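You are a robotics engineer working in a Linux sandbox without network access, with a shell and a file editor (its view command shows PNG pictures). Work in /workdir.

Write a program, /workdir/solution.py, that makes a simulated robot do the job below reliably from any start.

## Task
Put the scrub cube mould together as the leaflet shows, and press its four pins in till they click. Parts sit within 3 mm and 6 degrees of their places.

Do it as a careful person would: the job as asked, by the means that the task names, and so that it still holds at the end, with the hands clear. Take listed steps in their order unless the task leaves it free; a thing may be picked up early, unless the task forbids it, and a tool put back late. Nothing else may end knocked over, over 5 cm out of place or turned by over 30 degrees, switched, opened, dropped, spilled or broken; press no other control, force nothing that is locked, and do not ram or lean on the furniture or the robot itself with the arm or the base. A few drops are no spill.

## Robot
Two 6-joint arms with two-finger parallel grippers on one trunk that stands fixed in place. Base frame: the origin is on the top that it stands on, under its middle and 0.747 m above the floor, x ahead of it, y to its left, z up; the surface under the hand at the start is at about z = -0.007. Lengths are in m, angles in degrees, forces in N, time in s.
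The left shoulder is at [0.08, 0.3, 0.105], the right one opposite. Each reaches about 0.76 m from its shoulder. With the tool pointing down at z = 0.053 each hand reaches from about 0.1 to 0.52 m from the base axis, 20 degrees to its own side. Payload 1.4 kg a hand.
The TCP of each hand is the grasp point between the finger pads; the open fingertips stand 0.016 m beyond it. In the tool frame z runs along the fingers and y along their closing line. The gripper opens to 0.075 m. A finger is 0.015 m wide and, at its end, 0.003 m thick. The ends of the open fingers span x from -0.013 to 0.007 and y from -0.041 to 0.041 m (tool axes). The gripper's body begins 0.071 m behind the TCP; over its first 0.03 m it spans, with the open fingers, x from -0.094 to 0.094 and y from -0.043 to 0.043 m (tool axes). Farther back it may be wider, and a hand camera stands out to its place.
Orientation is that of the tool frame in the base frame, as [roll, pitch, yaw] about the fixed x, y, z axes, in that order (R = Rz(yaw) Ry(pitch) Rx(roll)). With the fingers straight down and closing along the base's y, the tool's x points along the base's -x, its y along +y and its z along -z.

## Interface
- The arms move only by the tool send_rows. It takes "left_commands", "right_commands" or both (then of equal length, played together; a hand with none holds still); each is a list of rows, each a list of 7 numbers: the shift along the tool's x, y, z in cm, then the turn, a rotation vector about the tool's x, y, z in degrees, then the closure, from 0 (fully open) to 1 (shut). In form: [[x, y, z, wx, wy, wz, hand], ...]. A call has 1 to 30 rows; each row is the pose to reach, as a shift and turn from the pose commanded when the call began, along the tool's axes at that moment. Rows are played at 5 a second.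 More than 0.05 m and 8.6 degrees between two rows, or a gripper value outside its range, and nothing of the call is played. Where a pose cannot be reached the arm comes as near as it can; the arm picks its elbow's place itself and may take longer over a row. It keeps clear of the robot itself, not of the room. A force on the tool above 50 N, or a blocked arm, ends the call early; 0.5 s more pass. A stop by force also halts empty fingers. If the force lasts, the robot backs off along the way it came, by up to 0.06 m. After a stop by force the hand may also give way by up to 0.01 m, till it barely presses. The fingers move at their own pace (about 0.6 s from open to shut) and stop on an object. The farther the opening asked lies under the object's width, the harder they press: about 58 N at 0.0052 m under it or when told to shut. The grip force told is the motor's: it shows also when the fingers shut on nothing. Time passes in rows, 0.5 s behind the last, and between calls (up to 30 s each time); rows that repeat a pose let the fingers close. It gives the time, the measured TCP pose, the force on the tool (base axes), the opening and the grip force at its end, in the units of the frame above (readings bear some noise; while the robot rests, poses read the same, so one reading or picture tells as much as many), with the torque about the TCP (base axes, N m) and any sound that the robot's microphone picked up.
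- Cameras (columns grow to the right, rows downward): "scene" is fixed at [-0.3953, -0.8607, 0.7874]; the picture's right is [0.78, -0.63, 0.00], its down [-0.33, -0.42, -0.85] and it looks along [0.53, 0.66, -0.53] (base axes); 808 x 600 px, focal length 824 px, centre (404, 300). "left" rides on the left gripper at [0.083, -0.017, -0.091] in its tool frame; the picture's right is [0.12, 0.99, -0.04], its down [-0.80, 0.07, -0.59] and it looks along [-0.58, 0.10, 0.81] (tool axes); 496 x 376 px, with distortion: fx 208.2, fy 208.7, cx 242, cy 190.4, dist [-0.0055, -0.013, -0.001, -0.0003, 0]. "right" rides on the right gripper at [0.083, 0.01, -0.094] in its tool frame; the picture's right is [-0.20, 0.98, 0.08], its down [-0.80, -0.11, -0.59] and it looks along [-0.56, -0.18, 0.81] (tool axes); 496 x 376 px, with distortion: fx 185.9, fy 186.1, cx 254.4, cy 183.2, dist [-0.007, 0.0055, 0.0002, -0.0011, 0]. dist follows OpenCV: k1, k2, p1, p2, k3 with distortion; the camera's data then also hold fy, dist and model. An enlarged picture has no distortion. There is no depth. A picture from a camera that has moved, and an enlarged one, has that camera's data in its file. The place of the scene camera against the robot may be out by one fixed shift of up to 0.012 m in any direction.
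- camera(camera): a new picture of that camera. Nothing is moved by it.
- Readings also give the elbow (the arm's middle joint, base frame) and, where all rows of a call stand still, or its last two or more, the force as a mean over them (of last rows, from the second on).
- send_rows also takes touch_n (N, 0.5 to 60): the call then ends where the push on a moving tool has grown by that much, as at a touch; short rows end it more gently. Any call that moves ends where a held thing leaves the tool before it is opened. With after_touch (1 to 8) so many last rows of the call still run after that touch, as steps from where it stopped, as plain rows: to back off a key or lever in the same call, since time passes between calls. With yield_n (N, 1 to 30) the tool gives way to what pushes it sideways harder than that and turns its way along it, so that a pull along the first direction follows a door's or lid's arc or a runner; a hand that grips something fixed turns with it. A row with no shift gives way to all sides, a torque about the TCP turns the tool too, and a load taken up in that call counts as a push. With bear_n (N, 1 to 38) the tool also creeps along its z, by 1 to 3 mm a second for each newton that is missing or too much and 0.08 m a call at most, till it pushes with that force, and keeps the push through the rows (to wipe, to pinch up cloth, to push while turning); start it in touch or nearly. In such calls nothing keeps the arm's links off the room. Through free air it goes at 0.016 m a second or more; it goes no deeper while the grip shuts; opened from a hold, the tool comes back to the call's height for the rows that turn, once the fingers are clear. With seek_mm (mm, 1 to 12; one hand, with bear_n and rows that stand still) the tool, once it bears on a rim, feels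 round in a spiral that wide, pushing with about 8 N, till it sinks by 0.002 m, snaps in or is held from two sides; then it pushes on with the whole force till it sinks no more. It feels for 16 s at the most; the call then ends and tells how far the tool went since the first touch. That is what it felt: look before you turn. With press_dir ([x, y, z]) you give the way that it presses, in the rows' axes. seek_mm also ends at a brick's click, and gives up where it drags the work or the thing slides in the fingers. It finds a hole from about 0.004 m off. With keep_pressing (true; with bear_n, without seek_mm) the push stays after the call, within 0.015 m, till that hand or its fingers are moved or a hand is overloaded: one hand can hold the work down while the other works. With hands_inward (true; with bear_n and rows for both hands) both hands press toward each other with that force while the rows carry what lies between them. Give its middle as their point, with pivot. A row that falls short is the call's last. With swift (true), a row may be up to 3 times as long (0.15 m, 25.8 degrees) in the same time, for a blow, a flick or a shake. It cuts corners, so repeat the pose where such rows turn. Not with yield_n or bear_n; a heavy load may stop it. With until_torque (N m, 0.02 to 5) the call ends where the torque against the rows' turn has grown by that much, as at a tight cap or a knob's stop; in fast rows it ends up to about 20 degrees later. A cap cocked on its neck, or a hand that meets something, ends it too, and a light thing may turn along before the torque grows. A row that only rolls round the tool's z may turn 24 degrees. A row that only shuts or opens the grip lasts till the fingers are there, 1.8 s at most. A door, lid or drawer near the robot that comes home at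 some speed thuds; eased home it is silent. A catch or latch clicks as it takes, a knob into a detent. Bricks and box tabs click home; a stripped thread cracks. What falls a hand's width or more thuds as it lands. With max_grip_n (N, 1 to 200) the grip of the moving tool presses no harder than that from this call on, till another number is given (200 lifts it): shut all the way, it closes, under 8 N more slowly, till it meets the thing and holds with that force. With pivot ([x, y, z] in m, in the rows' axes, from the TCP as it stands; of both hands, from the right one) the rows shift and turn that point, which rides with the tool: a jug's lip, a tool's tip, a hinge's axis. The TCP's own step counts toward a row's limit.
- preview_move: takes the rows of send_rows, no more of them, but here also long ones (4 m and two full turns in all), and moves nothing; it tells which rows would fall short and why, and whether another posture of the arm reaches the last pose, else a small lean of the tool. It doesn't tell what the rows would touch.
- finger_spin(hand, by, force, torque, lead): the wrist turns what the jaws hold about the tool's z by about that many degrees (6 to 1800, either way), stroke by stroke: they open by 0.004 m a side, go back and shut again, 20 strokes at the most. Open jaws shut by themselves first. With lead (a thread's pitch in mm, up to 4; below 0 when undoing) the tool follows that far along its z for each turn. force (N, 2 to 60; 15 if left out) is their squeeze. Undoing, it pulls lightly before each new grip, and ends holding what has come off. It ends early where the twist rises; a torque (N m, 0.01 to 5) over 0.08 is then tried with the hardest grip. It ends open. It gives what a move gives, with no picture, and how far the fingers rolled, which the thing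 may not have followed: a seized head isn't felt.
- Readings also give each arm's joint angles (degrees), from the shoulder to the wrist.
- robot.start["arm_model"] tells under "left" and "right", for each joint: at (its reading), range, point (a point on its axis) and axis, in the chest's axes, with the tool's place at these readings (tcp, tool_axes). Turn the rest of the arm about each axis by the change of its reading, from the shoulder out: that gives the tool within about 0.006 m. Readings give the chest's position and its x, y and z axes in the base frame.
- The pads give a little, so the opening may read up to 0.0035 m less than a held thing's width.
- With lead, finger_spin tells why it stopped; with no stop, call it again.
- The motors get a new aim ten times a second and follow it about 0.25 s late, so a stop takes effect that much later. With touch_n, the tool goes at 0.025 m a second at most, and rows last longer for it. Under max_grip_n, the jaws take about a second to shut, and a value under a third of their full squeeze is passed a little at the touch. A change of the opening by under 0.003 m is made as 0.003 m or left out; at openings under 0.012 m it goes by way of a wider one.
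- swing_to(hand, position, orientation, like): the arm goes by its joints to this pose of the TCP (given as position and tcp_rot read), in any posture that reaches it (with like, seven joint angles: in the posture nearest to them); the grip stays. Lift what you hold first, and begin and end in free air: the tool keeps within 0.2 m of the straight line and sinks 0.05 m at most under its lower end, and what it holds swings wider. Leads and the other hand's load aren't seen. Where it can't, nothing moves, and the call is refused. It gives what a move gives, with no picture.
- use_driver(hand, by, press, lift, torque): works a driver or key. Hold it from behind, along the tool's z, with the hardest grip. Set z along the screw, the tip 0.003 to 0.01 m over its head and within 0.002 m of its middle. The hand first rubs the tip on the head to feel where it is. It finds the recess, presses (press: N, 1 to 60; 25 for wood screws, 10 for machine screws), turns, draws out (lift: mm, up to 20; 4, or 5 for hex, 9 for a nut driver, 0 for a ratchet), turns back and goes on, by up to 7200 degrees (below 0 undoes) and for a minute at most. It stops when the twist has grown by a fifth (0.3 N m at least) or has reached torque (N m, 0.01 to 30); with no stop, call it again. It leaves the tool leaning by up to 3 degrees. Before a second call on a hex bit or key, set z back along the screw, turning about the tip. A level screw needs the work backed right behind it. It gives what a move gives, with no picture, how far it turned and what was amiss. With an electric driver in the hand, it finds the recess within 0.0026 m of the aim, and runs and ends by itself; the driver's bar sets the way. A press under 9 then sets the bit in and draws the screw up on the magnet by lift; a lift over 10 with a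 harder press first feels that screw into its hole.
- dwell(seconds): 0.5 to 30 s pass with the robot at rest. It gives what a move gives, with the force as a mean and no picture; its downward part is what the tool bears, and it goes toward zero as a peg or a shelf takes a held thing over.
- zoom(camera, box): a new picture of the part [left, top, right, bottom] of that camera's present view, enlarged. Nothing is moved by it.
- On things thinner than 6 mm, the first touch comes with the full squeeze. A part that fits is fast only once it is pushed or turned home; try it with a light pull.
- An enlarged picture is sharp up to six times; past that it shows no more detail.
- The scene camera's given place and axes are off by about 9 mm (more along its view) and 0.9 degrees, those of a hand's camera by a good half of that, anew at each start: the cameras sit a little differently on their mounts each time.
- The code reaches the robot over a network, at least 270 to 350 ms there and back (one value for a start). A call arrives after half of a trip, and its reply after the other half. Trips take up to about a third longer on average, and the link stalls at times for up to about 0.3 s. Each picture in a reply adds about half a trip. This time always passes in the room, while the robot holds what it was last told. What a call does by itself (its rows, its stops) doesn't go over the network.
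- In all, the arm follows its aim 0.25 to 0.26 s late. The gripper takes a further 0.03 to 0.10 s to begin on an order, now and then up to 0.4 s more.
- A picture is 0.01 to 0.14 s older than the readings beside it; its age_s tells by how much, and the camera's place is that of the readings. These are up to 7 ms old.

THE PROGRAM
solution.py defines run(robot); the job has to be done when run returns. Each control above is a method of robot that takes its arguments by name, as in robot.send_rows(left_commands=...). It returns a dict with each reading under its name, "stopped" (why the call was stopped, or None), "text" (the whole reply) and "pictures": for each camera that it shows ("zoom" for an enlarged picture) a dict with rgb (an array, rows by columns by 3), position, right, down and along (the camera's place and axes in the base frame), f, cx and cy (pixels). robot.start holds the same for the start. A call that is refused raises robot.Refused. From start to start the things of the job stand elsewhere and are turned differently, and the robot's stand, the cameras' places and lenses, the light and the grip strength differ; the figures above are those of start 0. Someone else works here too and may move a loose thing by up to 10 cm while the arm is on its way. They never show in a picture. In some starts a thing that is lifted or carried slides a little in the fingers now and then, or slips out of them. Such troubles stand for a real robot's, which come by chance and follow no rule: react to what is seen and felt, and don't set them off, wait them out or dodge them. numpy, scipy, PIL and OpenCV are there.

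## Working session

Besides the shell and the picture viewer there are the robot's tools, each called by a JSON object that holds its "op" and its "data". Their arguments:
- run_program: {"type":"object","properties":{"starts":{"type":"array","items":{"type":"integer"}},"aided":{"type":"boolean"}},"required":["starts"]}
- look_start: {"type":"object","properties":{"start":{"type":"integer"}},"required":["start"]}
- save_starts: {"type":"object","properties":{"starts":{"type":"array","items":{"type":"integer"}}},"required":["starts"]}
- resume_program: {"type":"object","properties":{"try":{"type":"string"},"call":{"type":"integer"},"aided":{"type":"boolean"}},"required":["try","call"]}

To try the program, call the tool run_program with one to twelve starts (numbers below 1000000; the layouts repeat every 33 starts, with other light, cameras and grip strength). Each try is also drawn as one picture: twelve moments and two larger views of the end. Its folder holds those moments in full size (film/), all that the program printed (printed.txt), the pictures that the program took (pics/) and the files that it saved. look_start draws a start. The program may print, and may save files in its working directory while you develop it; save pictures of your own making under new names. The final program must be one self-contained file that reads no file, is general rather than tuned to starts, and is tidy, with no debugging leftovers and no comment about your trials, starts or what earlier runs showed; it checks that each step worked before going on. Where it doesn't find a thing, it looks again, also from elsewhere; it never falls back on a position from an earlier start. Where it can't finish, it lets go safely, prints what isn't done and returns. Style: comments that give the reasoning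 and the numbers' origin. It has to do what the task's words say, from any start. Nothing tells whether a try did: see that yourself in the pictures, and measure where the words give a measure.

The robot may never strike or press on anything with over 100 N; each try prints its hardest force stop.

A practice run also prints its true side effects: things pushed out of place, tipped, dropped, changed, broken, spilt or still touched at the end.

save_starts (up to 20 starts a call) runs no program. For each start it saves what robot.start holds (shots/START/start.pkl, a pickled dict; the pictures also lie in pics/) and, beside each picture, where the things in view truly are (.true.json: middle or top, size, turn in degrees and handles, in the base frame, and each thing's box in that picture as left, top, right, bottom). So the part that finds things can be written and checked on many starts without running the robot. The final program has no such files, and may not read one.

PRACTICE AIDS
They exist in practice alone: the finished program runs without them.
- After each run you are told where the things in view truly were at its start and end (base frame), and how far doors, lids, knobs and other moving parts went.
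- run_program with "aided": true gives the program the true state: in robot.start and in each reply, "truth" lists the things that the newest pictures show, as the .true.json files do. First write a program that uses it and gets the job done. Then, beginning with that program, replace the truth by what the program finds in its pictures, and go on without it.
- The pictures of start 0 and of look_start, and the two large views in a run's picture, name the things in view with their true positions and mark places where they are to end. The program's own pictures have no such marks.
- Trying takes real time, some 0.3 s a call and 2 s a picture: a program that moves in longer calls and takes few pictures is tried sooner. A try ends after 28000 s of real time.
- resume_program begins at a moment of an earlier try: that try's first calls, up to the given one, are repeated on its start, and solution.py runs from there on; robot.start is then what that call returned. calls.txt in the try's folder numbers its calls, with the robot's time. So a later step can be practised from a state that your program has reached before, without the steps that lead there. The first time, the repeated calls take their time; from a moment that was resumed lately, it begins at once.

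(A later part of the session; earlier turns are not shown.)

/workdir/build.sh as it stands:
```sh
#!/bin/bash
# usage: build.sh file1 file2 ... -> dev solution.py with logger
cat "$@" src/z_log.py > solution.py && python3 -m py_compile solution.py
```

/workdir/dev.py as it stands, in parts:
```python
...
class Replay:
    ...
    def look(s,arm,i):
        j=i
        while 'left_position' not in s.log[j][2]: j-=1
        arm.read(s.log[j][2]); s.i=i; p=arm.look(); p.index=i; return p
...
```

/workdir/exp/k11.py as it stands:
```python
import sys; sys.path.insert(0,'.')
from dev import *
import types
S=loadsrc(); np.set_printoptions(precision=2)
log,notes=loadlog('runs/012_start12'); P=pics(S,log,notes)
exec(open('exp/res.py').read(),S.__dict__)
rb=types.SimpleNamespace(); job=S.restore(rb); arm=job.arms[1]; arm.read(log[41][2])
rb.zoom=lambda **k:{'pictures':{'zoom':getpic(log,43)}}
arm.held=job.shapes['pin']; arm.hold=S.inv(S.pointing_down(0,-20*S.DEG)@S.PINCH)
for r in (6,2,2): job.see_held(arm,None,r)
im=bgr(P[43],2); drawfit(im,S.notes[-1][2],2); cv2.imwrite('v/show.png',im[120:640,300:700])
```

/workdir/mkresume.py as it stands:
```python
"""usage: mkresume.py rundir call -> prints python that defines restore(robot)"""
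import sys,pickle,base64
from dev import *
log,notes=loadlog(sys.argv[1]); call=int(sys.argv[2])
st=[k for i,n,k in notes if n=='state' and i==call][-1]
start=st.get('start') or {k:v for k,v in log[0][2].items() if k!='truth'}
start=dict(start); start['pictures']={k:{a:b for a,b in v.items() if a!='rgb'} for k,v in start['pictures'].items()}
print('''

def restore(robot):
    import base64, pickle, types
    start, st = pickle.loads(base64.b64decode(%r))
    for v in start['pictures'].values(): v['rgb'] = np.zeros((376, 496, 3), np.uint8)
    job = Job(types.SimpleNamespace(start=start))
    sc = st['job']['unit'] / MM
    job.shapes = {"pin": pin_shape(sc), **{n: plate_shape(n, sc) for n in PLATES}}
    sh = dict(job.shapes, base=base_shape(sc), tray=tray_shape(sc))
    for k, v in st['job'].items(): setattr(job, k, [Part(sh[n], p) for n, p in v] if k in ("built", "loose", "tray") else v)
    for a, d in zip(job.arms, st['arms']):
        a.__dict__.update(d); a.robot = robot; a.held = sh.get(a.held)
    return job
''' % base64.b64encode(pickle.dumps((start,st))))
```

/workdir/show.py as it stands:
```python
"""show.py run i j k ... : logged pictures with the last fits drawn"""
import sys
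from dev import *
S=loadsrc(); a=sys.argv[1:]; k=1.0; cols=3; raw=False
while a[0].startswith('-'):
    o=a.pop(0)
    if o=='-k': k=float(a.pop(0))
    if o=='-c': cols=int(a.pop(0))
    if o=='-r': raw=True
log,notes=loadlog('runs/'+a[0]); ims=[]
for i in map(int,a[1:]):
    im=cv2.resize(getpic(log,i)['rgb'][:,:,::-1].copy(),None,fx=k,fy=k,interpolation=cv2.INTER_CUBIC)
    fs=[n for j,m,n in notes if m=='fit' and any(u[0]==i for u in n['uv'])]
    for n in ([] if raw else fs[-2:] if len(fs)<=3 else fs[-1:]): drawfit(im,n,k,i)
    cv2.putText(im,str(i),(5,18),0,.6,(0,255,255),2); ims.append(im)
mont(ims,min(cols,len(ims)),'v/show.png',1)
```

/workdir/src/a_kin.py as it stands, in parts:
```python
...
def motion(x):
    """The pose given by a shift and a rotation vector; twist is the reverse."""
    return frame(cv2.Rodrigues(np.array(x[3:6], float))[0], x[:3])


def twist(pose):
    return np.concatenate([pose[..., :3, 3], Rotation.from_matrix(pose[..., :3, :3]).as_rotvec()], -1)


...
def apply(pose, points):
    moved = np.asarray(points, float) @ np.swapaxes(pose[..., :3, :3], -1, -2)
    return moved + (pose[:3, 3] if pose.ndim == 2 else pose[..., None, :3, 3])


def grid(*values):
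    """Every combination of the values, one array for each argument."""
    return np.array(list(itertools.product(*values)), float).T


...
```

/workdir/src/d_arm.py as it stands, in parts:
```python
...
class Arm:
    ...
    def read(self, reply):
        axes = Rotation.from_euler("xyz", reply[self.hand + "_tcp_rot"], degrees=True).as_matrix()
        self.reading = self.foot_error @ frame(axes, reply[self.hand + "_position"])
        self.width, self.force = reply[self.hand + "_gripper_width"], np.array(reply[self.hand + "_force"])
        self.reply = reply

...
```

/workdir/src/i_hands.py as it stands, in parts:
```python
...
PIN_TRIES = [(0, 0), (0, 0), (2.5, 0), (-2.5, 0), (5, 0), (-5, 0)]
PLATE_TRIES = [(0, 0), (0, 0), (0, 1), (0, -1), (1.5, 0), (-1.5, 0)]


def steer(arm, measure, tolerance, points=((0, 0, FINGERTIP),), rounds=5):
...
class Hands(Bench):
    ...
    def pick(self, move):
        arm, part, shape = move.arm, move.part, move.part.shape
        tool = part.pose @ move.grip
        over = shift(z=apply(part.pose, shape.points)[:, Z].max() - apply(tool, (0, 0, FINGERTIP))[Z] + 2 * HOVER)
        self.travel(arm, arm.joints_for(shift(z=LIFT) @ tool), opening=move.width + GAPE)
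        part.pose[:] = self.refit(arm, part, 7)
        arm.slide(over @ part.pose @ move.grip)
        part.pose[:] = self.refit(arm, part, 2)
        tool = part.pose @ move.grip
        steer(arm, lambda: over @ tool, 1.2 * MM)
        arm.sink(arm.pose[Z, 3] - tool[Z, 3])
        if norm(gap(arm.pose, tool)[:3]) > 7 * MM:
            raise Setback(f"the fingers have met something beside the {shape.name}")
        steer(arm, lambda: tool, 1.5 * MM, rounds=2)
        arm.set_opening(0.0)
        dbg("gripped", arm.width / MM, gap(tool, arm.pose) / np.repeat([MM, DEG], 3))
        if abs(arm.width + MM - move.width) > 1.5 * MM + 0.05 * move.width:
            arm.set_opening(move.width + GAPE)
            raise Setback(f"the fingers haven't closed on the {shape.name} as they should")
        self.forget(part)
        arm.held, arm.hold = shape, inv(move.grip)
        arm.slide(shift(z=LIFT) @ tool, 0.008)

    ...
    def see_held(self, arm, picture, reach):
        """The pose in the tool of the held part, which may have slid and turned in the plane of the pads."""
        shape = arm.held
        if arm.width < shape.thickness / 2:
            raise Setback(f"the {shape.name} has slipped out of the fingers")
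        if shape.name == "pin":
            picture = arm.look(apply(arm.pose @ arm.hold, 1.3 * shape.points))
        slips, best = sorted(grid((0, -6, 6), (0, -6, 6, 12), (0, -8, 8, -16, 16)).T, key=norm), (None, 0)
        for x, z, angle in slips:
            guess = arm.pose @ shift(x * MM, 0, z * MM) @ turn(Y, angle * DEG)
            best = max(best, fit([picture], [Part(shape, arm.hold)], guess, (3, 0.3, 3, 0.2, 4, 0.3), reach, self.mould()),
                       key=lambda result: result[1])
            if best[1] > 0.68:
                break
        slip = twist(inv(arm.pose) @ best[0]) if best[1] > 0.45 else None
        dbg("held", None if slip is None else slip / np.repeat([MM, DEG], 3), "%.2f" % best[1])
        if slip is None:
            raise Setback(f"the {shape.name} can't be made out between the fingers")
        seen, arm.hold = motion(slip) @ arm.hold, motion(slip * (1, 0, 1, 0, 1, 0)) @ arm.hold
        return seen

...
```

```bash
cd /workdir && python3 - <<'E'
import re
p='src/i_hands.py'; s=open(p).read()
s=s.replace('''        arm.held, arm.hold = shape, inv(move.grip)
''','''        arm.held, arm.hold = shape, motion(twist(inv(arm.pose) @ tool) * IN_PADS) @ inv(move.grip)
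''')
s=s.replace('''PLATE_TRIES = [(0, 0), (0, 0), (0, 1), (0, -1), (1.5, 0), (-1.5, 0)]
''','''PLATE_TRIES = [(0, 0), (0, 0), (0, 1), (0, -1), (1.5, 0), (-1.5, 0)]
IN_PADS = (1, 0, 1, 0, 1, 0)  # the shifts and the turn that a part is free to make between the pads
''')
s=s.replace('''            picture = arm.look(apply(arm.pose @ arm.hold, 1.3 * shape.points))
        slips, best = sorted(grid((0, -6, 6), (0, -6, 6, 12), (0, -8, 8, -16, 16)).T, key=norm), (None, 0)
''','''            picture, reach = arm.look(apply(arm.pose @ arm.hold, 1.3 * shape.points)), 2
        slips, best = sorted(grid((0, -4, 4, -8, 8), (0, -4, 4, 8, 12), (0, -8, 8, -16, 16)).T, key=norm), (None, 0)
''')
s=s.replace("motion(slip * (1, 0, 1, 0, 1, 0))","motion(slip * IN_PADS)")
open(p,'w').write(s)
p='mkresume.py'; s=open(p).read()
s=s.replace('''    for a, d in zip(job.arms''','''    job.clicked = [q for q in job.built if any(np.allclose(q.pose, p) for n, p in st['job'].get('clicked', []))]
    for a, d in zip(job.arms''')
open(p,'w').write(s)
E
python3 exp/k11.py && ./build.sh src/[a-y]_*.py
```

```text
held [-4.9  -0.05 -4.9  -0.12  2.44  0.11] 0.84
held [-0.01 -0.02  0.01 -0.13 -0.01  0.12] 0.84
held [ 0.01 -0.03 -0.01 -0.12  0.01  0.11] 0.84
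```

{"op": "run_program", "data": {"starts": [0,1,2,3,4,5,6,7], "aided": true}}

```text
start 0: the program ran to its end; ended at 267 s after 133 calls; force stops 0; side effects: none; picture: runs/014_start0/film.png
truly, at the start (base frame, m): side wall middle [0.346, 0.238, 0.02], turned -92.0 degrees; side wall middle [0.387, 0.237, 0.02], turned 88.0 degrees; long divider middle [0.265, 0.241, 0.02], turned -92.0 degrees; long divider middle [0.306, 0.24, 0.02], turned -92.0 degrees; end wall middle [0.338, -0.289, 0.015], turned 85.0 degrees; end wall middle [0.383, -0.293, 0.015], turned 85.0 degrees; cross divider middle [0.216, -0.279, 0.015], turned 85.0 degrees; cross divider middle [0.241, -0.276, 0.015], turned 78.0 degrees; cross divider middle [0.296, -0.286, 0.015], turned 85.0 degrees; locking pin middle [0.222, 0.313, 0.026], turned -92.0 degrees; locking pin middle [0.221, 0.266, 0.026], turned -55.0 degrees; locking pin middle [0.219, 0.218, 0.026], turned 107.0 degrees; locking pin middle [0.218, 0.171, 0.026], turned -92.0 degrees; mould end tray middle [0.3, -0.286, 0.002], turned -95.0 degrees; mould side tray middle [0.303, 0.24, 0.007], turned -92.0 degrees; card pack middle [0.588, -0.309, 0.01], turned -90.0 degrees
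truly, at the end (base frame, m): side wall middle [0.343, -0.017, 0.023], turned -92.0 degrees; side wall middle [0.224, -0.013, 0.023], turned -92.0 degrees; long divider middle [0.302, -0.016, 0.023], turned -92.0 degrees; long divider middle [0.264, -0.015, 0.023], turned 88.0 degrees; end wall middle [0.338, -0.289, 0.015], turned 85.0 degrees; end wall middle [0.383, -0.293, 0.015], turned 85.0 degrees; cross divider middle [0.216, -0.279, 0.015], turned 85.0 degrees; cross divider middle [0.241, -0.276, 0.015], turned 78.0 degrees; cross divider middle [0.296, -0.286, 0.015], turned 85.0 degrees; locking pin middle [0.222, 0.313, 0.026], turned -92.0 degrees; locking pin middle [0.218, 0.171, 0.026], turned -92.0 degrees; mould end tray middle [0.3, -0.286, 0.002], turned -95.0 degrees; mould base middle [0.283, -0.015, 0.002], turned -92.0 degrees; card pack middle [0.588, -0.309, 0.01], turned -90.0 degrees; ribbon reel middle [0.556, -0.46, 0.007], turned -130.0 degrees; cube mould leaflet middle [0.551, -0.028, 0.126], turned -86.0 degrees

start 1: the program ran to its end; ended at 396 s after 208 calls; force stops 0; side effects: none; picture: runs/014_start1/film.png
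truly, at the start (base frame, m): side wall middle [0.347, 0.263, 0.023], turned -96.0 degrees; side wall middle [0.387, 0.259, 0.023], turned 84.0 degrees; long divider middle [0.267, 0.272, 0.023], turned -96.0 degrees; long divider middle [0.307, 0.267, 0.023], turned -96.0 degrees; end wall middle [0.304, -0.226, 0.019], turned 79.0 degrees; end wall middle [0.348, -0.235, 0.018], turned 79.0 degrees; cross divider middle [0.185, -0.203, 0.018], turned 79.0 degrees; cross divider middle [0.224, -0.211, 0.018], turned 79.0 degrees; cross divider middle [0.264, -0.219, 0.018], turned -101.0 degrees; locking pin middle [0.209, 0.327, 0.013], turned -53.0 degrees; locking pin middle [0.176, 0.265, 0.005], turned -175.0 degrees; locking pin middle [0.215, 0.207, 0.029], turned -96.0 degrees; mould side tray middle [0.304, 0.268, 0.011], turned -96.0 degrees; mould end tray middle [0.268, -0.219, 0.006], turned -101.0 degrees; card pack middle [0.582, -0.296, 0.012], turned -107.0 degrees; ribbon reel middle [0.6, -0.432, 0.01], turned -45.0 degrees
truly, at the end (base frame, m): side wall middle [0.324, 0.009, 0.026], turned 83.0 degrees; side wall middle [0.207, 0.022, 0.026], turned -97.0 degrees; long divider middle [0.267, 0.272, 0.023], turned -96.0 degrees; long divider middle [0.247, 0.018, 0.026], turned -97.0 degrees; end wall middle [0.304, -0.226, 0.019], turned 79.0 degrees; end wall middle [0.348, -0.235, 0.018], turned 79.0 degrees; cross divider middle [0.224, -0.211, 0.018], turned 79.0 degrees; cross divider middle [0.264, -0.219, 0.018], turned -101.0 degrees; locking pin middle [0.21, 0.406, 0.005], turned 111.0 degrees; locking pin middle [0.209, 0.327, 0.013], turned -44.0 degrees; locking pin middle [0.176, 0.265, 0.005], turned -175.0 degrees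; locking pin middle [0.215, 0.207, 0.029], turned -96.0 degrees; mould side tray middle [0.304, 0.268, 0.011], turned -96.0 degrees; mould base middle [0.265, 0.015, 0.005], turned -97.0 degrees; mould end tray middle [0.268, -0.219, 0.006], turned -101.0 degrees; mailer bundle middle [0.652, 0.385, 0.072], turned -95.0 degrees

start 2: the program ran to its end; ended at 349 s after 186 calls; force stops 0; side effects: none; picture: runs/014_start2/film.png
truly, at the start (base frame, m): side wall middle [0.343, 0.307, 0.024], turned -91.0 degrees; side wall middle [0.387, 0.307, 0.024], turned 89.0 degrees; long divider middle [0.255, 0.309, 0.024], turned -91.0 degrees; long divider middle [0.299, 0.308, 0.024], turned -91.0 degrees; end wall middle [0.322, -0.192, 0.019], turned 89.0 degrees; end wall middle [0.371, -0.193, 0.019], turned 89.0 degrees; cross divider middle [0.189, -0.19, 0.019], turned 89.0 degrees; cross divider middle [0.233, -0.19, 0.019], turned 89.0 degrees; cross divider middle [0.294, -0.195, 0.019], turned 87.0 degrees; locking pin middle [0.211, 0.517, 0.005], turned -90.0 degrees; locking pin middle [0.303, 0.533, 0.005], turned -92.0 degrees; locking pin middle [0.229, 0.285, 0.01], turned 171.0 degrees; locking pin middle [0.204, 0.233, 0.031], turned -91.0 degrees; mould side tray middle [0.296, 0.308, 0.01], turned -91.0 degrees; mould end tray middle [0.281, -0.191, 0.005], turned -91.0 degrees; ribbon reel middle [0.587, -0.379, 0.01], turned -66.0 degrees
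truly, at the end (base frame, m): side wall middle [0.344, 0.052, 0.027], turned 89.0 degrees; side wall middle [0.215, 0.055, 0.027], turned -91.0 degrees; long divider middle [0.259, 0.054, 0.027], turned -91.0 degrees; long divider middle [0.3, 0.054, 0.027], turned 89.0 degrees; end wall middle [0.322, -0.192, 0.019], turned 89.0 degrees; end wall middle [0.371, -0.193, 0.019], turned 89.0 degrees; cross divider middle [0.189, -0.19, 0.019], turned 89.0 degrees; cross divider middle [0.233, -0.19, 0.019], turned 89.0 degrees; cross divider middle [0.294, -0.195, 0.019], turned 87.0 degrees; locking pin middle [0.303, 0.533, 0.005], turned -92.0 degrees; locking pin middle [0.229, 0.285, 0.01], turned 172.0 degrees; locking pin middle [0.204, 0.233, 0.031], turned -91.0 degrees; mould end tray middle [0.281, -0.191, 0.005], turned -91.0 degrees; mould base middle [0.279, 0.054, 0.005], turned -91.0 degrees; mould side tray middle [0.296, 0.308, 0.01], turned -91.0 degrees; ribbon reel middle [0.587, -0.379, 0.01], turned -66.0 degrees

start 3: the program ran to its end; ended at 299 s after 147 calls; force stops 0; side effects: none; picture: runs/014_start3/film.png
truly, at the start (base frame, m): side wall middle [0.305, 0.277, 0.026], turned -84.0 degrees; side wall middle [0.35, 0.281, 0.026], turned 96.0 degrees; long divider middle [0.215, 0.268, 0.026], turned -84.0 degrees; long divider middle [0.26, 0.272, 0.026], turned -84.0 degrees; end wall middle [0.347, -0.229, 0.02], turned 97.0 degrees; end wall middle [0.397, -0.222, 0.02], turned 97.0 degrees; cross divider middle [0.211, -0.247, 0.02], turned 97.0 degrees; cross divider middle [0.256, -0.241, 0.02], turned 97.0 degrees; cross divider middle [0.301, -0.235, 0.02], turned 97.0 degrees; locking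 pin middle [0.173, 0.401, 0.005], turned 97.0 degrees; locking pin middle [0.209, 0.404, 0.009], turned 161.0 degrees; locking pin middle [0.129, 0.228, 0.01], turned -168.0 degrees; locking pin middle [0.172, 0.184, 0.033], turned -84.0 degrees; mould end tray middle [0.305, -0.234, 0.006], turned -83.0 degrees; mould side tray middle [0.257, 0.272, 0.011], turned -84.0 degrees; mailer bundle middle [0.556, 0.45, 0.017], turned -83.0 degrees
truly, at the end (base frame, m): side wall middle [0.337, 0.024, 0.029], turned 96.0 degrees; side wall middle [0.204, 0.011, 0.029], turned -84.0 degrees; long divider middle [0.249, 0.015, 0.029], turned -84.0 degrees; long divider middle [0.292, 0.019, 0.029], turned -84.0 degrees; end wall middle [0.347, -0.229, 0.02], turned 97.0 degrees; end wall middle [0.397, -0.222, 0.02], turned 97.0 degrees; cross divider middle [0.211, -0.247, 0.02], turned 97.0 degrees; cross divider middle [0.256, -0.241, 0.02], turned 97.0 degrees; cross divider middle [0.301, -0.235, 0.02], turned 97.0 degrees; locking pin middle [0.173, 0.401, 0.005], turned 97.0 degrees; locking pin middle [0.21, 0.404, 0.009], turned 161.0 degrees; locking pin middle [0.129, 0.228, 0.01], turned -156.0 degrees; locking pin middle [0.173, 0.184, 0.033], turned -84.0 degrees; mould end tray middle [0.305, -0.234, 0.006], turned -83.0 degrees; mould base middle [0.271, 0.017, 0.006], turned -84.0 degrees; mould side tray middle [0.258, 0.272, 0.011], turned -84.0 degrees

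start 4: the program ran to its end; ended at 171 s after 70 calls; force stops 0; side effects: none; picture: runs/014_start4/film.png
truly, at the start (base frame, m): side wall middle [0.377, 0.325, 0.025], turned -95.0 degrees; side wall middle [0.42, 0.322, 0.025], turned 85.0 degrees; long divider middle [0.29, 0.332, 0.025], turned -95.0 degrees; long divider middle [0.333, 0.329, 0.025], turned -95.0 degrees; end wall middle [0.338, -0.186, 0.02], turned 89.0 degrees; end wall middle [0.387, -0.186, 0.02], turned 89.0 degrees; cross divider middle [0.206, -0.184, 0.02], turned 89.0 degrees; cross divider middle [0.25, -0.185, 0.02], turned 89.0 degrees; cross divider middle [0.293, -0.185, 0.02], turned 89.0 degrees; locking pin middle [0.268, 0.359, 0.011], turned 175.0 degrees; locking pin middle [0.275, 0.466, 0.009], turned 42.0 degrees; locking pin middle [0.224, 0.33, 0.032], turned 56.0 degrees; locking pin middle [0.235, 0.26, 0.032], turned -95.0 degrees; mould side tray middle [0.33, 0.329, 0.012], turned -95.0 degrees; mould end tray middle [0.297, -0.185, 0.007], turned -91.0 degrees; card pack middle [0.601, -0.253, 0.014], turned -75.0 degrees
truly, at the end (base frame, m): side wall middle [0.235, 0.081, 0.029], turned 85.0 degrees; side wall middle [0.42, 0.322, 0.025], turned 85.0 degrees; long divider middle [0.29, 0.332, 0.025], turned -95.0 degrees; long divider middle [0.333, 0.329, 0.025], turned -95.0 degrees; end wall middle [0.387, -0.186, 0.02], turned 89.0 degrees; cross divider middle [0.25, -0.185, 0.02], turned 89.0 degrees; cross divider middle [0.293, -0.185, 0.02], turned 89.0 degrees; locking pin middle [0.268, 0.359, 0.011], turned 175.0 degrees; locking pin middle [0.275, 0.466, 0.009], turned 42.0 degrees; locking pin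 middle [0.224, 0.33, 0.032], turned 56.0 degrees; locking pin middle [0.235, 0.26, 0.032], turned -95.0 degrees; mould base middle [0.298, 0.076, 0.006], turned -95.0 degrees; mould side tray middle [0.33, 0.329, 0.012], turned -95.0 degrees; mould end tray middle [0.297, -0.185, 0.007], turned -91.0 degrees; cube mould leaflet middle [0.574, 0.051, 0.13], turned -97.0 degrees

start 5: the program ran to its end; ended at 325 s after 173 calls; force stops 0; side effects: none; picture: runs/014_start5/film.png
truly, at the start (base frame, m): side wall middle [0.391, 0.342, 0.029], turned -96.0 degrees; side wall middle [0.436, 0.338, 0.029], turned 84.0 degrees; long divider middle [0.301, 0.352, 0.029], turned -96.0 degrees; long divider middle [0.346, 0.347, 0.029], turned -96.0 degrees; end wall middle [0.325, -0.222, 0.023], turned 89.0 degrees; end wall middle [0.375, -0.223, 0.023], turned 89.0 degrees; cross divider middle [0.172, -0.213, 0.023], turned 86.0 degrees; cross divider middle [0.219, -0.239, 0.023], turned 85.0 degrees; cross divider middle [0.278, -0.221, 0.023], turned 89.0 degrees; locking pin middle [0.283, 0.401, 0.014], turned 76.0 degrees; locking pin middle [0.268, 0.51, 0.008], turned 85.0 degrees; locking pin middle [0.175, 0.363, 0.009], turned -28.0 degrees; locking pin middle [0.243, 0.278, 0.035], turned -96.0 degrees; mould side tray middle [0.343, 0.347, 0.014], turned -96.0 degrees; mould end tray middle [0.283, -0.221, 0.009], turned -91.0 degrees; ribbon reel middle [0.57, -0.335, 0.014], turned -136.0 degrees
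truly, at the end (base frame, m): side wall middle [0.239, 0.102, 0.032], turned 84.0 degrees; side wall middle [0.371, 0.089, 0.032], turned -96.0 degrees; long divider middle [0.327, 0.093, 0.032], turned -96.0 degrees; long divider middle [0.285, 0.097, 0.032], turned 84.0 degrees; end wall middle [0.325, -0.222, 0.023], turned 89.0 degrees; end wall middle [0.375, -0.223, 0.023], turned 89.0 degrees; cross divider middle [0.172, -0.213, 0.023], turned 86.0 degrees; cross divider middle [0.219, -0.239, 0.023], turned 85.0 degrees; cross divider middle [0.278, -0.221, 0.023], turned 89.0 degrees; locking pin middle [0.286, 0.4, 0.014], turned -12.0 degrees; locking pin middle [0.175, 0.363, 0.009], turned -28.0 degrees; locking pin middle [0.243, 0.278, 0.035], turned -96.0 degrees; mould end tray middle [0.283, -0.221, 0.009], turned -91.0 degrees; mould base middle [0.305, 0.095, 0.009], turned -96.0 degrees; mould side tray middle [0.343, 0.347, 0.014], turned -96.0 degrees; ribbon reel middle [0.57, -0.335, 0.014], turned -136.0 degrees

start 6: the program ran to its end; ended at 607 s after 252 calls; force stops 0; side effects: none; picture: runs/014_start6/film.png
truly, at the start (base frame, m): side wall middle [0.297, 0.242, 0.02], turned -85.0 degrees; side wall middle [0.337, 0.246, 0.02], turned 95.0 degrees; long divider middle [0.217, 0.235, 0.02], turned -85.0 degrees; long divider middle [0.257, 0.239, 0.02], turned -85.0 degrees; end wall middle [0.342, -0.276, 0.015], turned 95.0 degrees; end wall middle [0.387, -0.272, 0.015], turned 95.0 degrees; cross divider middle [0.221, -0.288, 0.015], turned 95.0 degrees; cross divider middle [0.261, -0.284, 0.015], turned 95.0 degrees; cross divider middle [0.301, -0.28, 0.015], turned 95.0 degrees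; locking pin middle [0.194, 0.231, 0.007], turned 8.0 degrees; locking pin middle [0.138, 0.344, 0.006], turned 119.0 degrees; locking pin middle [0.135, 0.213, 0.006], turned -131.0 degrees; locking pin middle [0.178, 0.161, 0.026], turned -85.0 degrees; mould end tray middle [0.305, -0.28, 0.003], turned -85.0 degrees; mould side tray middle [0.254, 0.239, 0.007], turned -85.0 degrees; mailer bundle middle [0.572, 0.413, 0.017], turned -83.0 degrees
truly, at the end (base frame, m): side wall middle [0.206, -0.022, 0.023], turned 95.0 degrees; side wall middle [0.323, -0.012, 0.023], turned -85.0 degrees; long divider middle [0.246, -0.019, 0.023], turned 95.0 degrees; long divider middle [0.257, 0.239, 0.02], turned -85.0 degrees; end wall middle [0.342, -0.276, 0.015], turned 95.0 degrees; end wall middle [0.387, -0.272, 0.015], turned 95.0 degrees; cross divider middle [0.221, -0.288, 0.015], turned 95.0 degrees; cross divider middle [0.261, -0.284, 0.015], turned 95.0 degrees; cross divider middle [0.301, -0.28, 0.015], turned 95.0 degrees; locking pin middle [0.194, 0.231, 0.007], turned 8.0 degrees; locking pin middle [0.138, 0.344, 0.006], turned 119.0 degrees; locking pin middle [0.135, 0.213, 0.006], turned -131.0 degrees; locking pin middle [0.178, 0.161, 0.026], turned -85.0 degrees; mould end tray middle [0.305, -0.28, 0.003], turned -85.0 degrees; mould side tray middle [0.254, 0.239, 0.007], turned -85.0 degrees; ribbon reel middle [0.592, -0.429, 0.008], turned -89.0 degrees

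start 7: the program ran to its end; ended at 315 s after 154 calls; force stops 0; side effects: none; picture: runs/014_start7/film.png
truly, at the start (base frame, m): side wall middle [0.331, 0.428, 0.025], turned -91.0 degrees; side wall middle [0.372, 0.427, 0.025], turned 89.0 degrees; long divider middle [0.249, 0.429, 0.025], turned -91.0 degrees; long divider middle [0.29, 0.429, 0.025], turned -91.0 degrees; end wall middle [0.328, -0.142, 0.02], turned 81.0 degrees; end wall middle [0.373, -0.15, 0.02], turned 81.0 degrees; cross divider middle [0.205, -0.122, 0.02], turned 81.0 degrees; cross divider middle [0.257, -0.127, 0.02], turned 79.0 degrees; cross divider middle [0.286, -0.136, 0.02], turned 81.0 degrees; locking pin middle [0.197, 0.541, 0.017], turned 28.0 degrees; locking pin middle [0.245, 0.56, 0.006], turned 97.0 degrees; locking pin middle [0.203, 0.406, 0.031], turned 159.0 degrees; locking pin middle [0.202, 0.359, 0.031], turned -91.0 degrees; mould end tray middle [0.29, -0.136, 0.007], turned -99.0 degrees; mould side tray middle [0.287, 0.429, 0.012], turned -91.0 degrees; twine spool middle [0.624, -0.333, 0.039], turned -91.0 degrees
truly, at the end (base frame, m): side wall middle [0.21, 0.175, 0.027], turned 89.0 degrees; side wall middle [0.33, 0.173, 0.027], turned -91.0 degrees; long divider middle [0.251, 0.175, 0.027], turned 89.0 degrees; long divider middle [0.289, 0.174, 0.027], turned 89.0 degrees; end wall middle [0.328, -0.142, 0.02], turned 81.0 degrees; end wall middle [0.373, -0.15, 0.02], turned 81.0 degrees; cross divider middle [0.205, -0.122, 0.02], turned 81.0 degrees; cross divider middle [0.257, -0.127, 0.02], turned 79.0 degrees; cross divider middle [0.286, -0.136, 0.02], turned 81.0 degrees; locking pin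 middle [0.201, 0.535, 0.017], turned -64.0 degrees; locking pin middle [0.245, 0.56, 0.006], turned 97.0 degrees; locking pin middle [0.203, 0.406, 0.031], turned 159.0 degrees; locking pin middle [0.202, 0.359, 0.031], turned -91.0 degrees; mould end tray middle [0.29, -0.136, 0.007], turned -99.0 degrees; mould side tray middle [0.287, 0.429, 0.012], turned -91.0 degrees; mould base middle [0.27, 0.174, 0.006], turned -91.0 degrees
```

```bash
cd /workdir; for s in 0 1 2 3 4 5 6 7; do echo "== $s"; grep -E "SETBACK|STOP|CRASH|not done|wall |find mould|no base" runs/014_start$s/printed.txt | grep -v "plate\|MOVE"| cut -c1-200; done
```

```text
== 0
CRASH Traceback (most recent call last):
wall 449 cpu 10 calls 134
== 1
[180] SETBACK the long divider doesn't go in
[188] find mould [-0.62  1.14 -3.63  0.46 -0.21  0.13] [0.85 0.85 0.15 0.18 0.85 0.45]
CRASH Traceback (most recent call last):
wall 700 cpu 16 calls 209
== 2
CRASH Traceback (most recent call last):
wall 551 cpu 12 calls 187
== 3
CRASH Traceback (most recent call last):
wall 462 cpu 12 calls 148
== 4
CRASH Traceback (most recent call last):
wall 229 cpu 7 calls 71
== 5
CRASH Traceback (most recent call last):
wall 557 cpu 11 calls 174
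== 6
[122] SETBACK the long divider isn't where it was
[129] find mould [-2.58  2.79 -0.21  0.81 -0.5   0.3 ] [0.87 0.87 0.22 0.23 0.87 0.39]
[198] SETBACK no long divider is to be seen
[202] find mould [ 2.41  3.72  2.87  0.46 -0.21  0.39] [0.87 0.87 0.1  0.18 0.29 0.87]
[225] SETBACK no long divider is to be seen
[229] find mould [-0.7   0.4   0.04  0.01 -0.12  0.14] [0.87 0.87 0.18 0.08 0.3  0.87]
[252] SETBACK no long divider is to be seen
not done: no long divider is to be seen
wall 756 cpu 44 calls 253
== 7
CRASH Traceback (most recent call last):
wall 500 cpu 11 calls 155
```

```bash
cd /workdir && cut -c1-160 runs/014_start0/printed.txt | sed 's/ *$//' | tail -75
```

```text
[74] gripped 9.2 [-0.56 -0.99  1.11 -0.3  -0.13 -0.04]
[78] held [ 0.64 -0.1  -0.5  -0.05 -1.13  0.1 ] 0.86
[78] mould [ 0.98  2.03  0.67 -0.2  -0.04 -0.06] 0.90
[80] held [ 0.   -0.05 -0.14 -0.09 -0.03  0.08] 0.86
[80] mould [-0.65  0.28  0.46 -0.15  0.03  0.08] 0.89
[80]    steer [-0.91  0.4   1.15 -0.56  0.39  0.88]
[82] held [ 0.01 -0.06 -0.09 -0.09 -0.06  0.09] 0.86
[82] mould [ 0.11 -0.13  0.16 -0.01  0.01  0.05] 0.89
[82]    steer [-0.76  0.08  0.56 -0.52  0.08  0.43]
[84] held [ 0.05 -0.05  0.25 -0.01  0.37  0.03] 0.82
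[84] mould [ 0.59  0.01 -0.22  0.14 -0.13 -0.01] 0.90
[84]    at [ 0.61 -0.56  1.5   0.61 -0.14  0.77] [ 1.2 -1.3  4. ]
[88] MOVE long divider left -0.4 [260.8  240.54  -5.92] lean 0 [ 0.  19.1 -9.5]
[90] refit [ 0.61 -0.17  1.24 -0.03 -0.06 -0.1 ] 0.79
[92] refit [-0.04  0.02  0.33 -0.03 -0.03  0.02] 0.79
[92]    steer [ 0.18 -0.5   1.03]
[93]    steer [0.01 0.33 0.97]
[94] gripped 3.0999999999999996 [-1.07  0.21 -0.12  0.08 -0.19  0.09]
[97] held [-0.67  0.06 -0.35  0.05 -0.    0.07] 0.88
[97] mould [-0.82 -1.41 -0.71  0.02  0.2  -0.05] 0.88
[99] held [-0.07 -0.04 -0.15  0.17  0.07  0.07] 0.86
[99] mould [ 0.15 -0.64 -0.4  -0.04  0.07 -0.02] 0.88
[99]    steer [-0.03  1.91  2.81  0.98  1.88  3.73]
[101] held [ 0.01  0.    0.14  0.13 -0.06  0.08] 0.86
[101] mould [ 0.28  0.4   0.29  0.12 -0.06 -0.02] 0.87
[101]    steer [ 0.61  0.57  1.38 -0.07  0.59  1.79]
[103] held [ 0.02  0.07 -0.25  0.02 -0.07  0.03] 0.83
[103] mould [-0.18  0.39  0.17  0.02 -0.02  0.06] 0.88
[103]    at [-0.35 -0.51 -0.19 -0.35  0.2  -0.27] [ 3.8 -6.3  3.3]
[107] MOVE long divider left -0.1 [302.15 239.71  -5.24] lean 0 [ -0.  -19.1  -9.5]
[110] refit [-1.21 -0.51  0.07  0.01  0.12  0.06] 0.75
[112] refit [-0.74 -0.36 -0.3   0.03  0.17 -0.12] 0.84
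[112]    steer [1.74 1.2  2.29]
[113]    steer [-0.39 -0.13 -1.07]
[114]    steer [-0.61  0.08  1.41]
[115] gripped 3.0999999999999996 [-0.18  0.08  1.22  0.03  0.42  0.22]
[119] held [ 0.69 -0.01 -0.52 -0.01 -0.34  0.08] 0.89
[119] mould [ 0.53  0.43 -0.17  0.05 -0.06 -0.09] 0.85
[121] held [0.07 0.02 0.12 0.03 0.44 0.01] 0.80
[121] mould [-0.4  -0.    0.08  0.01 -0.01  0.03] 0.85
[121]    steer [-1.13 -0.09  2.59 -0.5  -0.11  2.29]
[123] held [ 0.01 -0.   -0.07  0.05 -0.1   0.03] 0.75
[123] mould [ 0.14 -0.01  0.52  0.03 -0.01 -0.01] 0.84
[123]    steer [-0.84  0.01  0.83 -0.48 -0.01  0.53]
[125] held [-0.02  0.02 -0.34  0.01 -0.26  0.03] 0.85
[125] mould [ 0.02 -0.02 -0.17 -0.   -0.01  0.04] 0.85
[125]    at [ 0.27 -0.14 -0.62  0.27 -0.23 -0.01] [-0.1 -1.1  2.5]
[133]   plate end wall [ 379.63 -297.53   -7.28] 85.4 score 1.00 share 0.72
[133]   plate end wall [ 334.39 -293.56   -7.12] 85.3 score 0.97 share 0.70
[133]   plate cross divider [ 237.72 -278.27   -4.21] 77.6 score 0.84 share 0.56
[133]   plate cross divider [ 292.71 -291.05   -3.71] 85.2 score 0.80 share 1.00
[133]   plate cross divider [ 212.2  -283.09   -4.53] 85.0 score 0.75 share 0.59
CRASH Traceback (most recent call last):
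  File "solution.py", line 1564, in run
    _run(L)
    ~~~~^^^
  File "solution.py", line 1523, in run
    job.work()
    ~~~~~~~~^^
  File "solution.py", line 1511, in work
    step[0](step[1])
    ~~~~~~~^^^^^^^^^
  File "solution.py", line 1454, in add
    self.take_stock(name)
    ~~~~~~~~~~~~~~~^^^^^^
  File "solution.py", line 1482, in take_stock
    self.place_tray()
    ~~~~~~~~~~~~~~~^^
  File "solution.py", line 1070, in place_tray
    poses = [facing(part.pose, turn(Z, -90 * DEG)) for part in self.loose if PLATES[part.shape.name][4]]
                                                                             ~~~~~~^^^^^^^^^^^^^^^^^
KeyError: 'pin'

wall 449 cpu 10 calls 134
```

```bash
cd /workdir && for s in 1 2 3 4 5 7; do echo "== $s"; grep -B3 -E "Error" runs/014_start$s/printed.txt | cut -c1-200; done; cut -c1-160 runs/014_start4/printed.txt | sed 's/ *$//' | tail -45 | head -30
```

```text
== 1
  File "solution.py", line 1070, in place_tray
    poses = [facing(part.pose, turn(Z, -90 * DEG)) for part in self.loose if PLATES[part.shape.name][4]]
                                                                             ~~~~~~^^^^^^^^^^^^^^^^^
KeyError: 'pin'
== 2
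  File "solution.py", line 1070, in place_tray
    poses = [facing(part.pose, turn(Z, -90 * DEG)) for part in self.loose if PLATES[part.shape.name][4]]
                                                                             ~~~~~~^^^^^^^^^^^^^^^^^
KeyError: 'pin'
== 3
  File "solution.py", line 1070, in place_tray
    poses = [facing(part.pose, turn(Z, -90 * DEG)) for part in self.loose if PLATES[part.shape.name][4]]
                                                                             ~~~~~~^^^^^^^^^^^^^^^^^
KeyError: 'pin'
== 4
  File "solution.py", line 1462, in add
    dbg("MOVE", name, move.arm.hand, "%.1f" % move.merit, move.part.pose[:3, 3] / MM, "lean", round(math.acos(-move.grip[Z, Z]) / DEG), (inv(self.base) @ move.goal)[:3, 3] / MM)
                                                                                                    ~~~~~~~~~^^^^^^^^^^^^^^^^^^
ValueError: math domain error
== 5
  File "solution.py", line 1070, in place_tray
    poses = [facing(part.pose, turn(Z, -90 * DEG)) for part in self.loose if PLATES[part.shape.name][4]]
                                                                             ~~~~~~^^^^^^^^^^^^^^^^^
KeyError: 'pin'
== 7
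  File "solution.py", line 1070, in place_tray
    poses = [facing(part.pose, turn(Z, -90 * DEG)) for part in self.loose if PLATES[part.shape.name][4]]
                                                                             ~~~~~~^^^^^^^^^^^^^^^^^
KeyError: 'pin'
[23] tips [ 2.09 -0.86 -4.43] 0.9977994507273752
[23] calib right [308.69  79.37   7.81] -93.9 scale 1.0190 worst 3.7 [ 0.02 -0.04  0.59 -3.57 -0.08  1.12]
[47] tips [ 2.27 -0.04 -9.69] 0.9990951101600277
[47] calib left [290.65  78.26  13.95] -94.4 scale 1.0233 worst 3.5 [-0.01 -0.44  0.04  2.04  1.7  -0.35]
[49]   plate side wall [375.32 332.09  -5.12] 85.9 score 0.88 share 0.69
[49]   plate side wall [419.45 328.88  -4.97] 85.7 score 0.68 share 0.73
[49]   plate long divider [331.3  335.32  -4.36] 85.8 score 0.86 share 0.90
[49]   plate long divider [286.71 337.92  -3.87] 85.9 score 0.75 share 0.77
[49] MOVE side wall left -0.0 [375.32 332.09  -5.12] lean 0 [  0.   -64.64 -10.21]
[51] refit [-1.49 -1.45  0.15 -0.07  0.03 -0.41] 0.70
[53] refit [ 0.08 -0.1   0.14 -0.04 -0.02 -0.1 ] 0.72
[53]    steer [-0.22 -0.09  2.56]
[54]    steer [ 0.03 -0.35  0.01]
[55]    steer [ 0.82 -0.38 -0.84]
[56] gripped 9.7 [ 0.32  0.53 -0.61 -0.18  0.04 -0.25]
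[60] held [-0.8  -0.25 -0.75 -0.21 -0.19 -0.08] 0.81
[60] mould [ 1.32 -0.39 -0.14 -0.52 -0.16 -0.24] 0.96
[62] held [ 0.03 -0.18  0.48 -0.16  0.55 -0.13] 0.80
[62] mould [-0.32  0.37  0.24 -0.07 -0.1   0.11] 0.99
[62]    steer [-1.1   1.26  2.93 -0.38  1.19  0.96]
[64] held [-0.02 -0.26 -0.11 -0.09  0.07 -0.09] 0.81
[64] mould [ 0.75 -0.12  0.21 -0.01  0.02 -0.04] 0.97
[64]    steer [ 0.54 -0.05  1.39 -0.01 -0.02 -0.41]
[66] held [ 0.02 -0.22  0.09 -0.05  0.05 -0.1 ] 0.78
[66] mould [ 0.19  0.24 -0.19  0.08 -0.02 -0.  ] 0.99
[66]    at [-0.29 -0.3  -0.16 -0.3  -0.84 -2.25] [ 0.2 -0.3  2.6]
CRASH Traceback (most recent call last):
  File "solution.py", line 1564, in run
    _run(L)
    ~~~~^^^
```

```bash
cd /workdir && cut -c1-160 runs/014_start1/printed.txt | sed 's/ *$//' | awk -F'[][]' '$2>118 && $2<210' | grep -v "mould \[" | head -90
```

```text
[119] refit [ 0.27 -0.42  0.7  -0.02 -0.15  0.01] 0.81
[119]    steer [-0.21  0.2   0.9 ]
[120]    steer [ 0.2  -0.06  0.08]
[121] gripped 3.2 [ 0.11 -0.23 -0.22 -0.19 -0.    0.05]
[124] held [-0.39  0.21  0.81 -0.01  2.03  0.59] 0.85
[126] held [-0.1   0.31 -0.19 -0.05 -0.09  0.61] 0.86
[126]    steer [-0.79  1.86 -0.54  0.12  1.76  0.99]
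[128] held [ 0.03  0.31  0.17 -0.01  0.2   0.59] 0.85
[128]    steer [-0.52  1.39 -0.81  0.35  1.3   1.08]
[130] held [ 0.02  0.28 -0.22 -0.07  0.1   0.6 ] 0.86
[130]    steer [ 0.    1.04 -0.76 -0.23  1.08  1.3 ]
[132] held [-0.02  0.27  0.12 -0.04  0.21  0.59] 0.85
[132]    steer [ 0.02  1.15 -1.15 -0.27  1.2   1.5 ]
[134] held [0.18 0.25 0.25 0.01 0.26 0.59] 0.85
[134]    steer [ 0.46 -0.21 -1.19  0.5  -0.19  0.5 ]
[136] held [ 0.    0.18 -0.23  0.01  0.13  0.59] 0.83
[136]    at [ 3.46 -1.9   7.49  3.4  -2.21 12.39] [ 1.7 -4.6  8. ]
[139] held [-0.11  0.3   0.08 -0.06 -0.28  0.57] 0.73
[139]    steer [-0.47 -0.04 -1.38 -0.6  -0.03 -0.77]
[141] held [-0.04  0.27 -0.63  0.   -0.59  0.52] 0.80
[141]    at [-0.82 -1.02  5.95 -0.85  0.44  2.87] [ 1.1 -2.6  4.7]
[144] held [-0.05  0.16  0.33  0.04  0.3   0.64] 0.86
[144]    steer [0.55 0.14 0.46 0.37 0.16 0.32]
[146] held [0.04 0.18 0.18 0.01 0.26 0.64] 0.84
[146]    at [ 3.06 -1.59  9.21  3.04 -1.95 11.85] [ 1.5 -3.7  7.4]
[149] held [-0.03  0.31 -0.23 -0.07 -0.42  0.6 ] 0.87
[149]    steer [0.84 1.23 0.16 0.53 1.26 0.4 ]
[151] held [ 0.02  0.28  0.21 -0.04  0.24  0.61] 0.83
[151]    steer [ 0.94  1.16 -0.23  0.56  1.2   0.72]
[153] held [0.04 0.28 0.16 0.   0.05 0.62] 0.86
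[153]    steer [ 1.28 -0.53  0.49  0.89 -0.49  0.74]
[155] held [-0.1   0.29 -0.3  -0.01 -0.43  0.64] 0.84
[155]    steer [ 1.13 -0.94  1.53  0.81 -0.9   0.32]
[157] held [ 0.03  0.31 -0.05 -0.1  -0.12  0.68] 0.83
[157]    steer [ 0.23 -0.09  0.31  0.08 -0.07 -0.78]
[159] held [ 0.02  0.28 -0.05  0.    0.39  0.51] 0.80
[159]    at [-0.79 -1.08  5.28 -0.8   0.47  3.94] [ 2.4 -2.4  5.4]
[162] held [0.05 0.15 0.11 0.06 0.28 0.6 ] 0.86
[162]    steer [ 1.51  0.28 -0.25  0.6   0.39  0.24]
[164] held [ 0.    0.21  0.16  0.04 -0.24  0.65] 0.86
[164]    steer [0.94 0.48 0.47 0.83 0.49 0.66]
[166] held [ 0.05  0.18 -0.21  0.03  0.11  0.64] 0.86
[166]    steer [ 0.86 -0.66  0.91  1.03 -0.68  1.13]
[168] held [-0.07  0.19 -0.09  0.05 -0.16  0.66] 0.87
[168]    steer [ 0.72 -0.66  1.1   0.95 -0.69  0.88]
[170] held [-0.02  0.23  0.24  0.02  0.1   0.64] 0.87
[170]    steer [ 0.32  0.25 -0.27  0.54  0.23  0.31]
[172] held [ 0.03  0.29 -0.12 -0.   -0.09  0.54] 0.79
[172]    at [-1.23 -1.02  5.23 -1.23  0.42  4.49] [ 1.8 -2.2  5.7]
[175] held [-0.04  0.32  0.25 -0.03 -0.11  0.6 ] 0.83
[175]    steer [-0.75 -1.45 -2.27  0.05 -1.54 -2.1 ]
[177] held [ 0.14  0.25  0.   -0.01  0.44  0.59] 0.83
[177]    steer [-0.37 -0.43 -0.68  0.35 -0.5   0.5 ]
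[179] held [-0.16  0.3  -0.11 -0.04 -0.5   0.59] 0.80
[179]    at [ 1.91  0.94 10.68  1.91 -0.03 10.3 ] [ 1.4 -5.5  7.6]
[180] SETBACK the long divider doesn't go in
[188]   plate side wall [209.24  22.65  -0.63] 83.2 score 0.87 share 0.65
[188]   plate side wall [327.12   8.7   -0.75] 83.3 score 0.72 share 0.72
[193] held [-0.06  0.35  0.16 -0.08 -0.22  0.65] 0.87
[195] held [ 0.04  0.22 -0.12  0.08  0.2   0.69] 0.88
[195]    steer [1.1  1.64 3.83 1.39 1.61 4.48]
[197] held [0.09 0.23 0.07 0.02 0.45 0.63] 0.87
[197]    steer [0.03 0.13 0.36 0.39 0.12 2.34]
[199] held [-0.05  0.29 -0.34  0.   -0.54  0.54] 0.80
[199]    at [ 1.16 -1.16  1.76  1.15  0.38  1.75] [-0.3  2.1  4.7]
[208]   plate long divider [265.15 273.14  -3.27] 83.5 score 0.53 share 0.84
```

```bash
cd /workdir && python3 show.py -k 1.6 -c 2 014_start1 134 199 && grep -E "calib|tips|MOVE" runs/014_start1/printed.txt
```

```text
[25] tips [ 7.74  1.94 -8.79] 0.9994859722367223
[25] calib right [255.53  18.83  11.6 ] -95.6 scale 0.9366 worst 2.6 [ 0.   -0.12  0.32  1.88 -0.07  0.17]
[49] tips [ 1.22 -6.95 -2.65] 0.9838585874242097
[49] calib left [280.81  11.14  11.35] -97.1 scale 0.9455 worst 5.0 [ 0.02 -0.41 -0.64 -3.58 -0.16  2.25]
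[57] MOVE side wall left -0.5 [348.45 264.47  -2.64] lean 10 [ 0.   59.57 -9.41]
[77] MOVE side wall left -0.0 [389.03 260.05  -3.02] lean 0 [  0.   -59.57  -9.41]
[115] MOVE long divider left -0.1 [307.17 269.46  -2.39] lean 0 [  0.   -18.91  -9.41]
```

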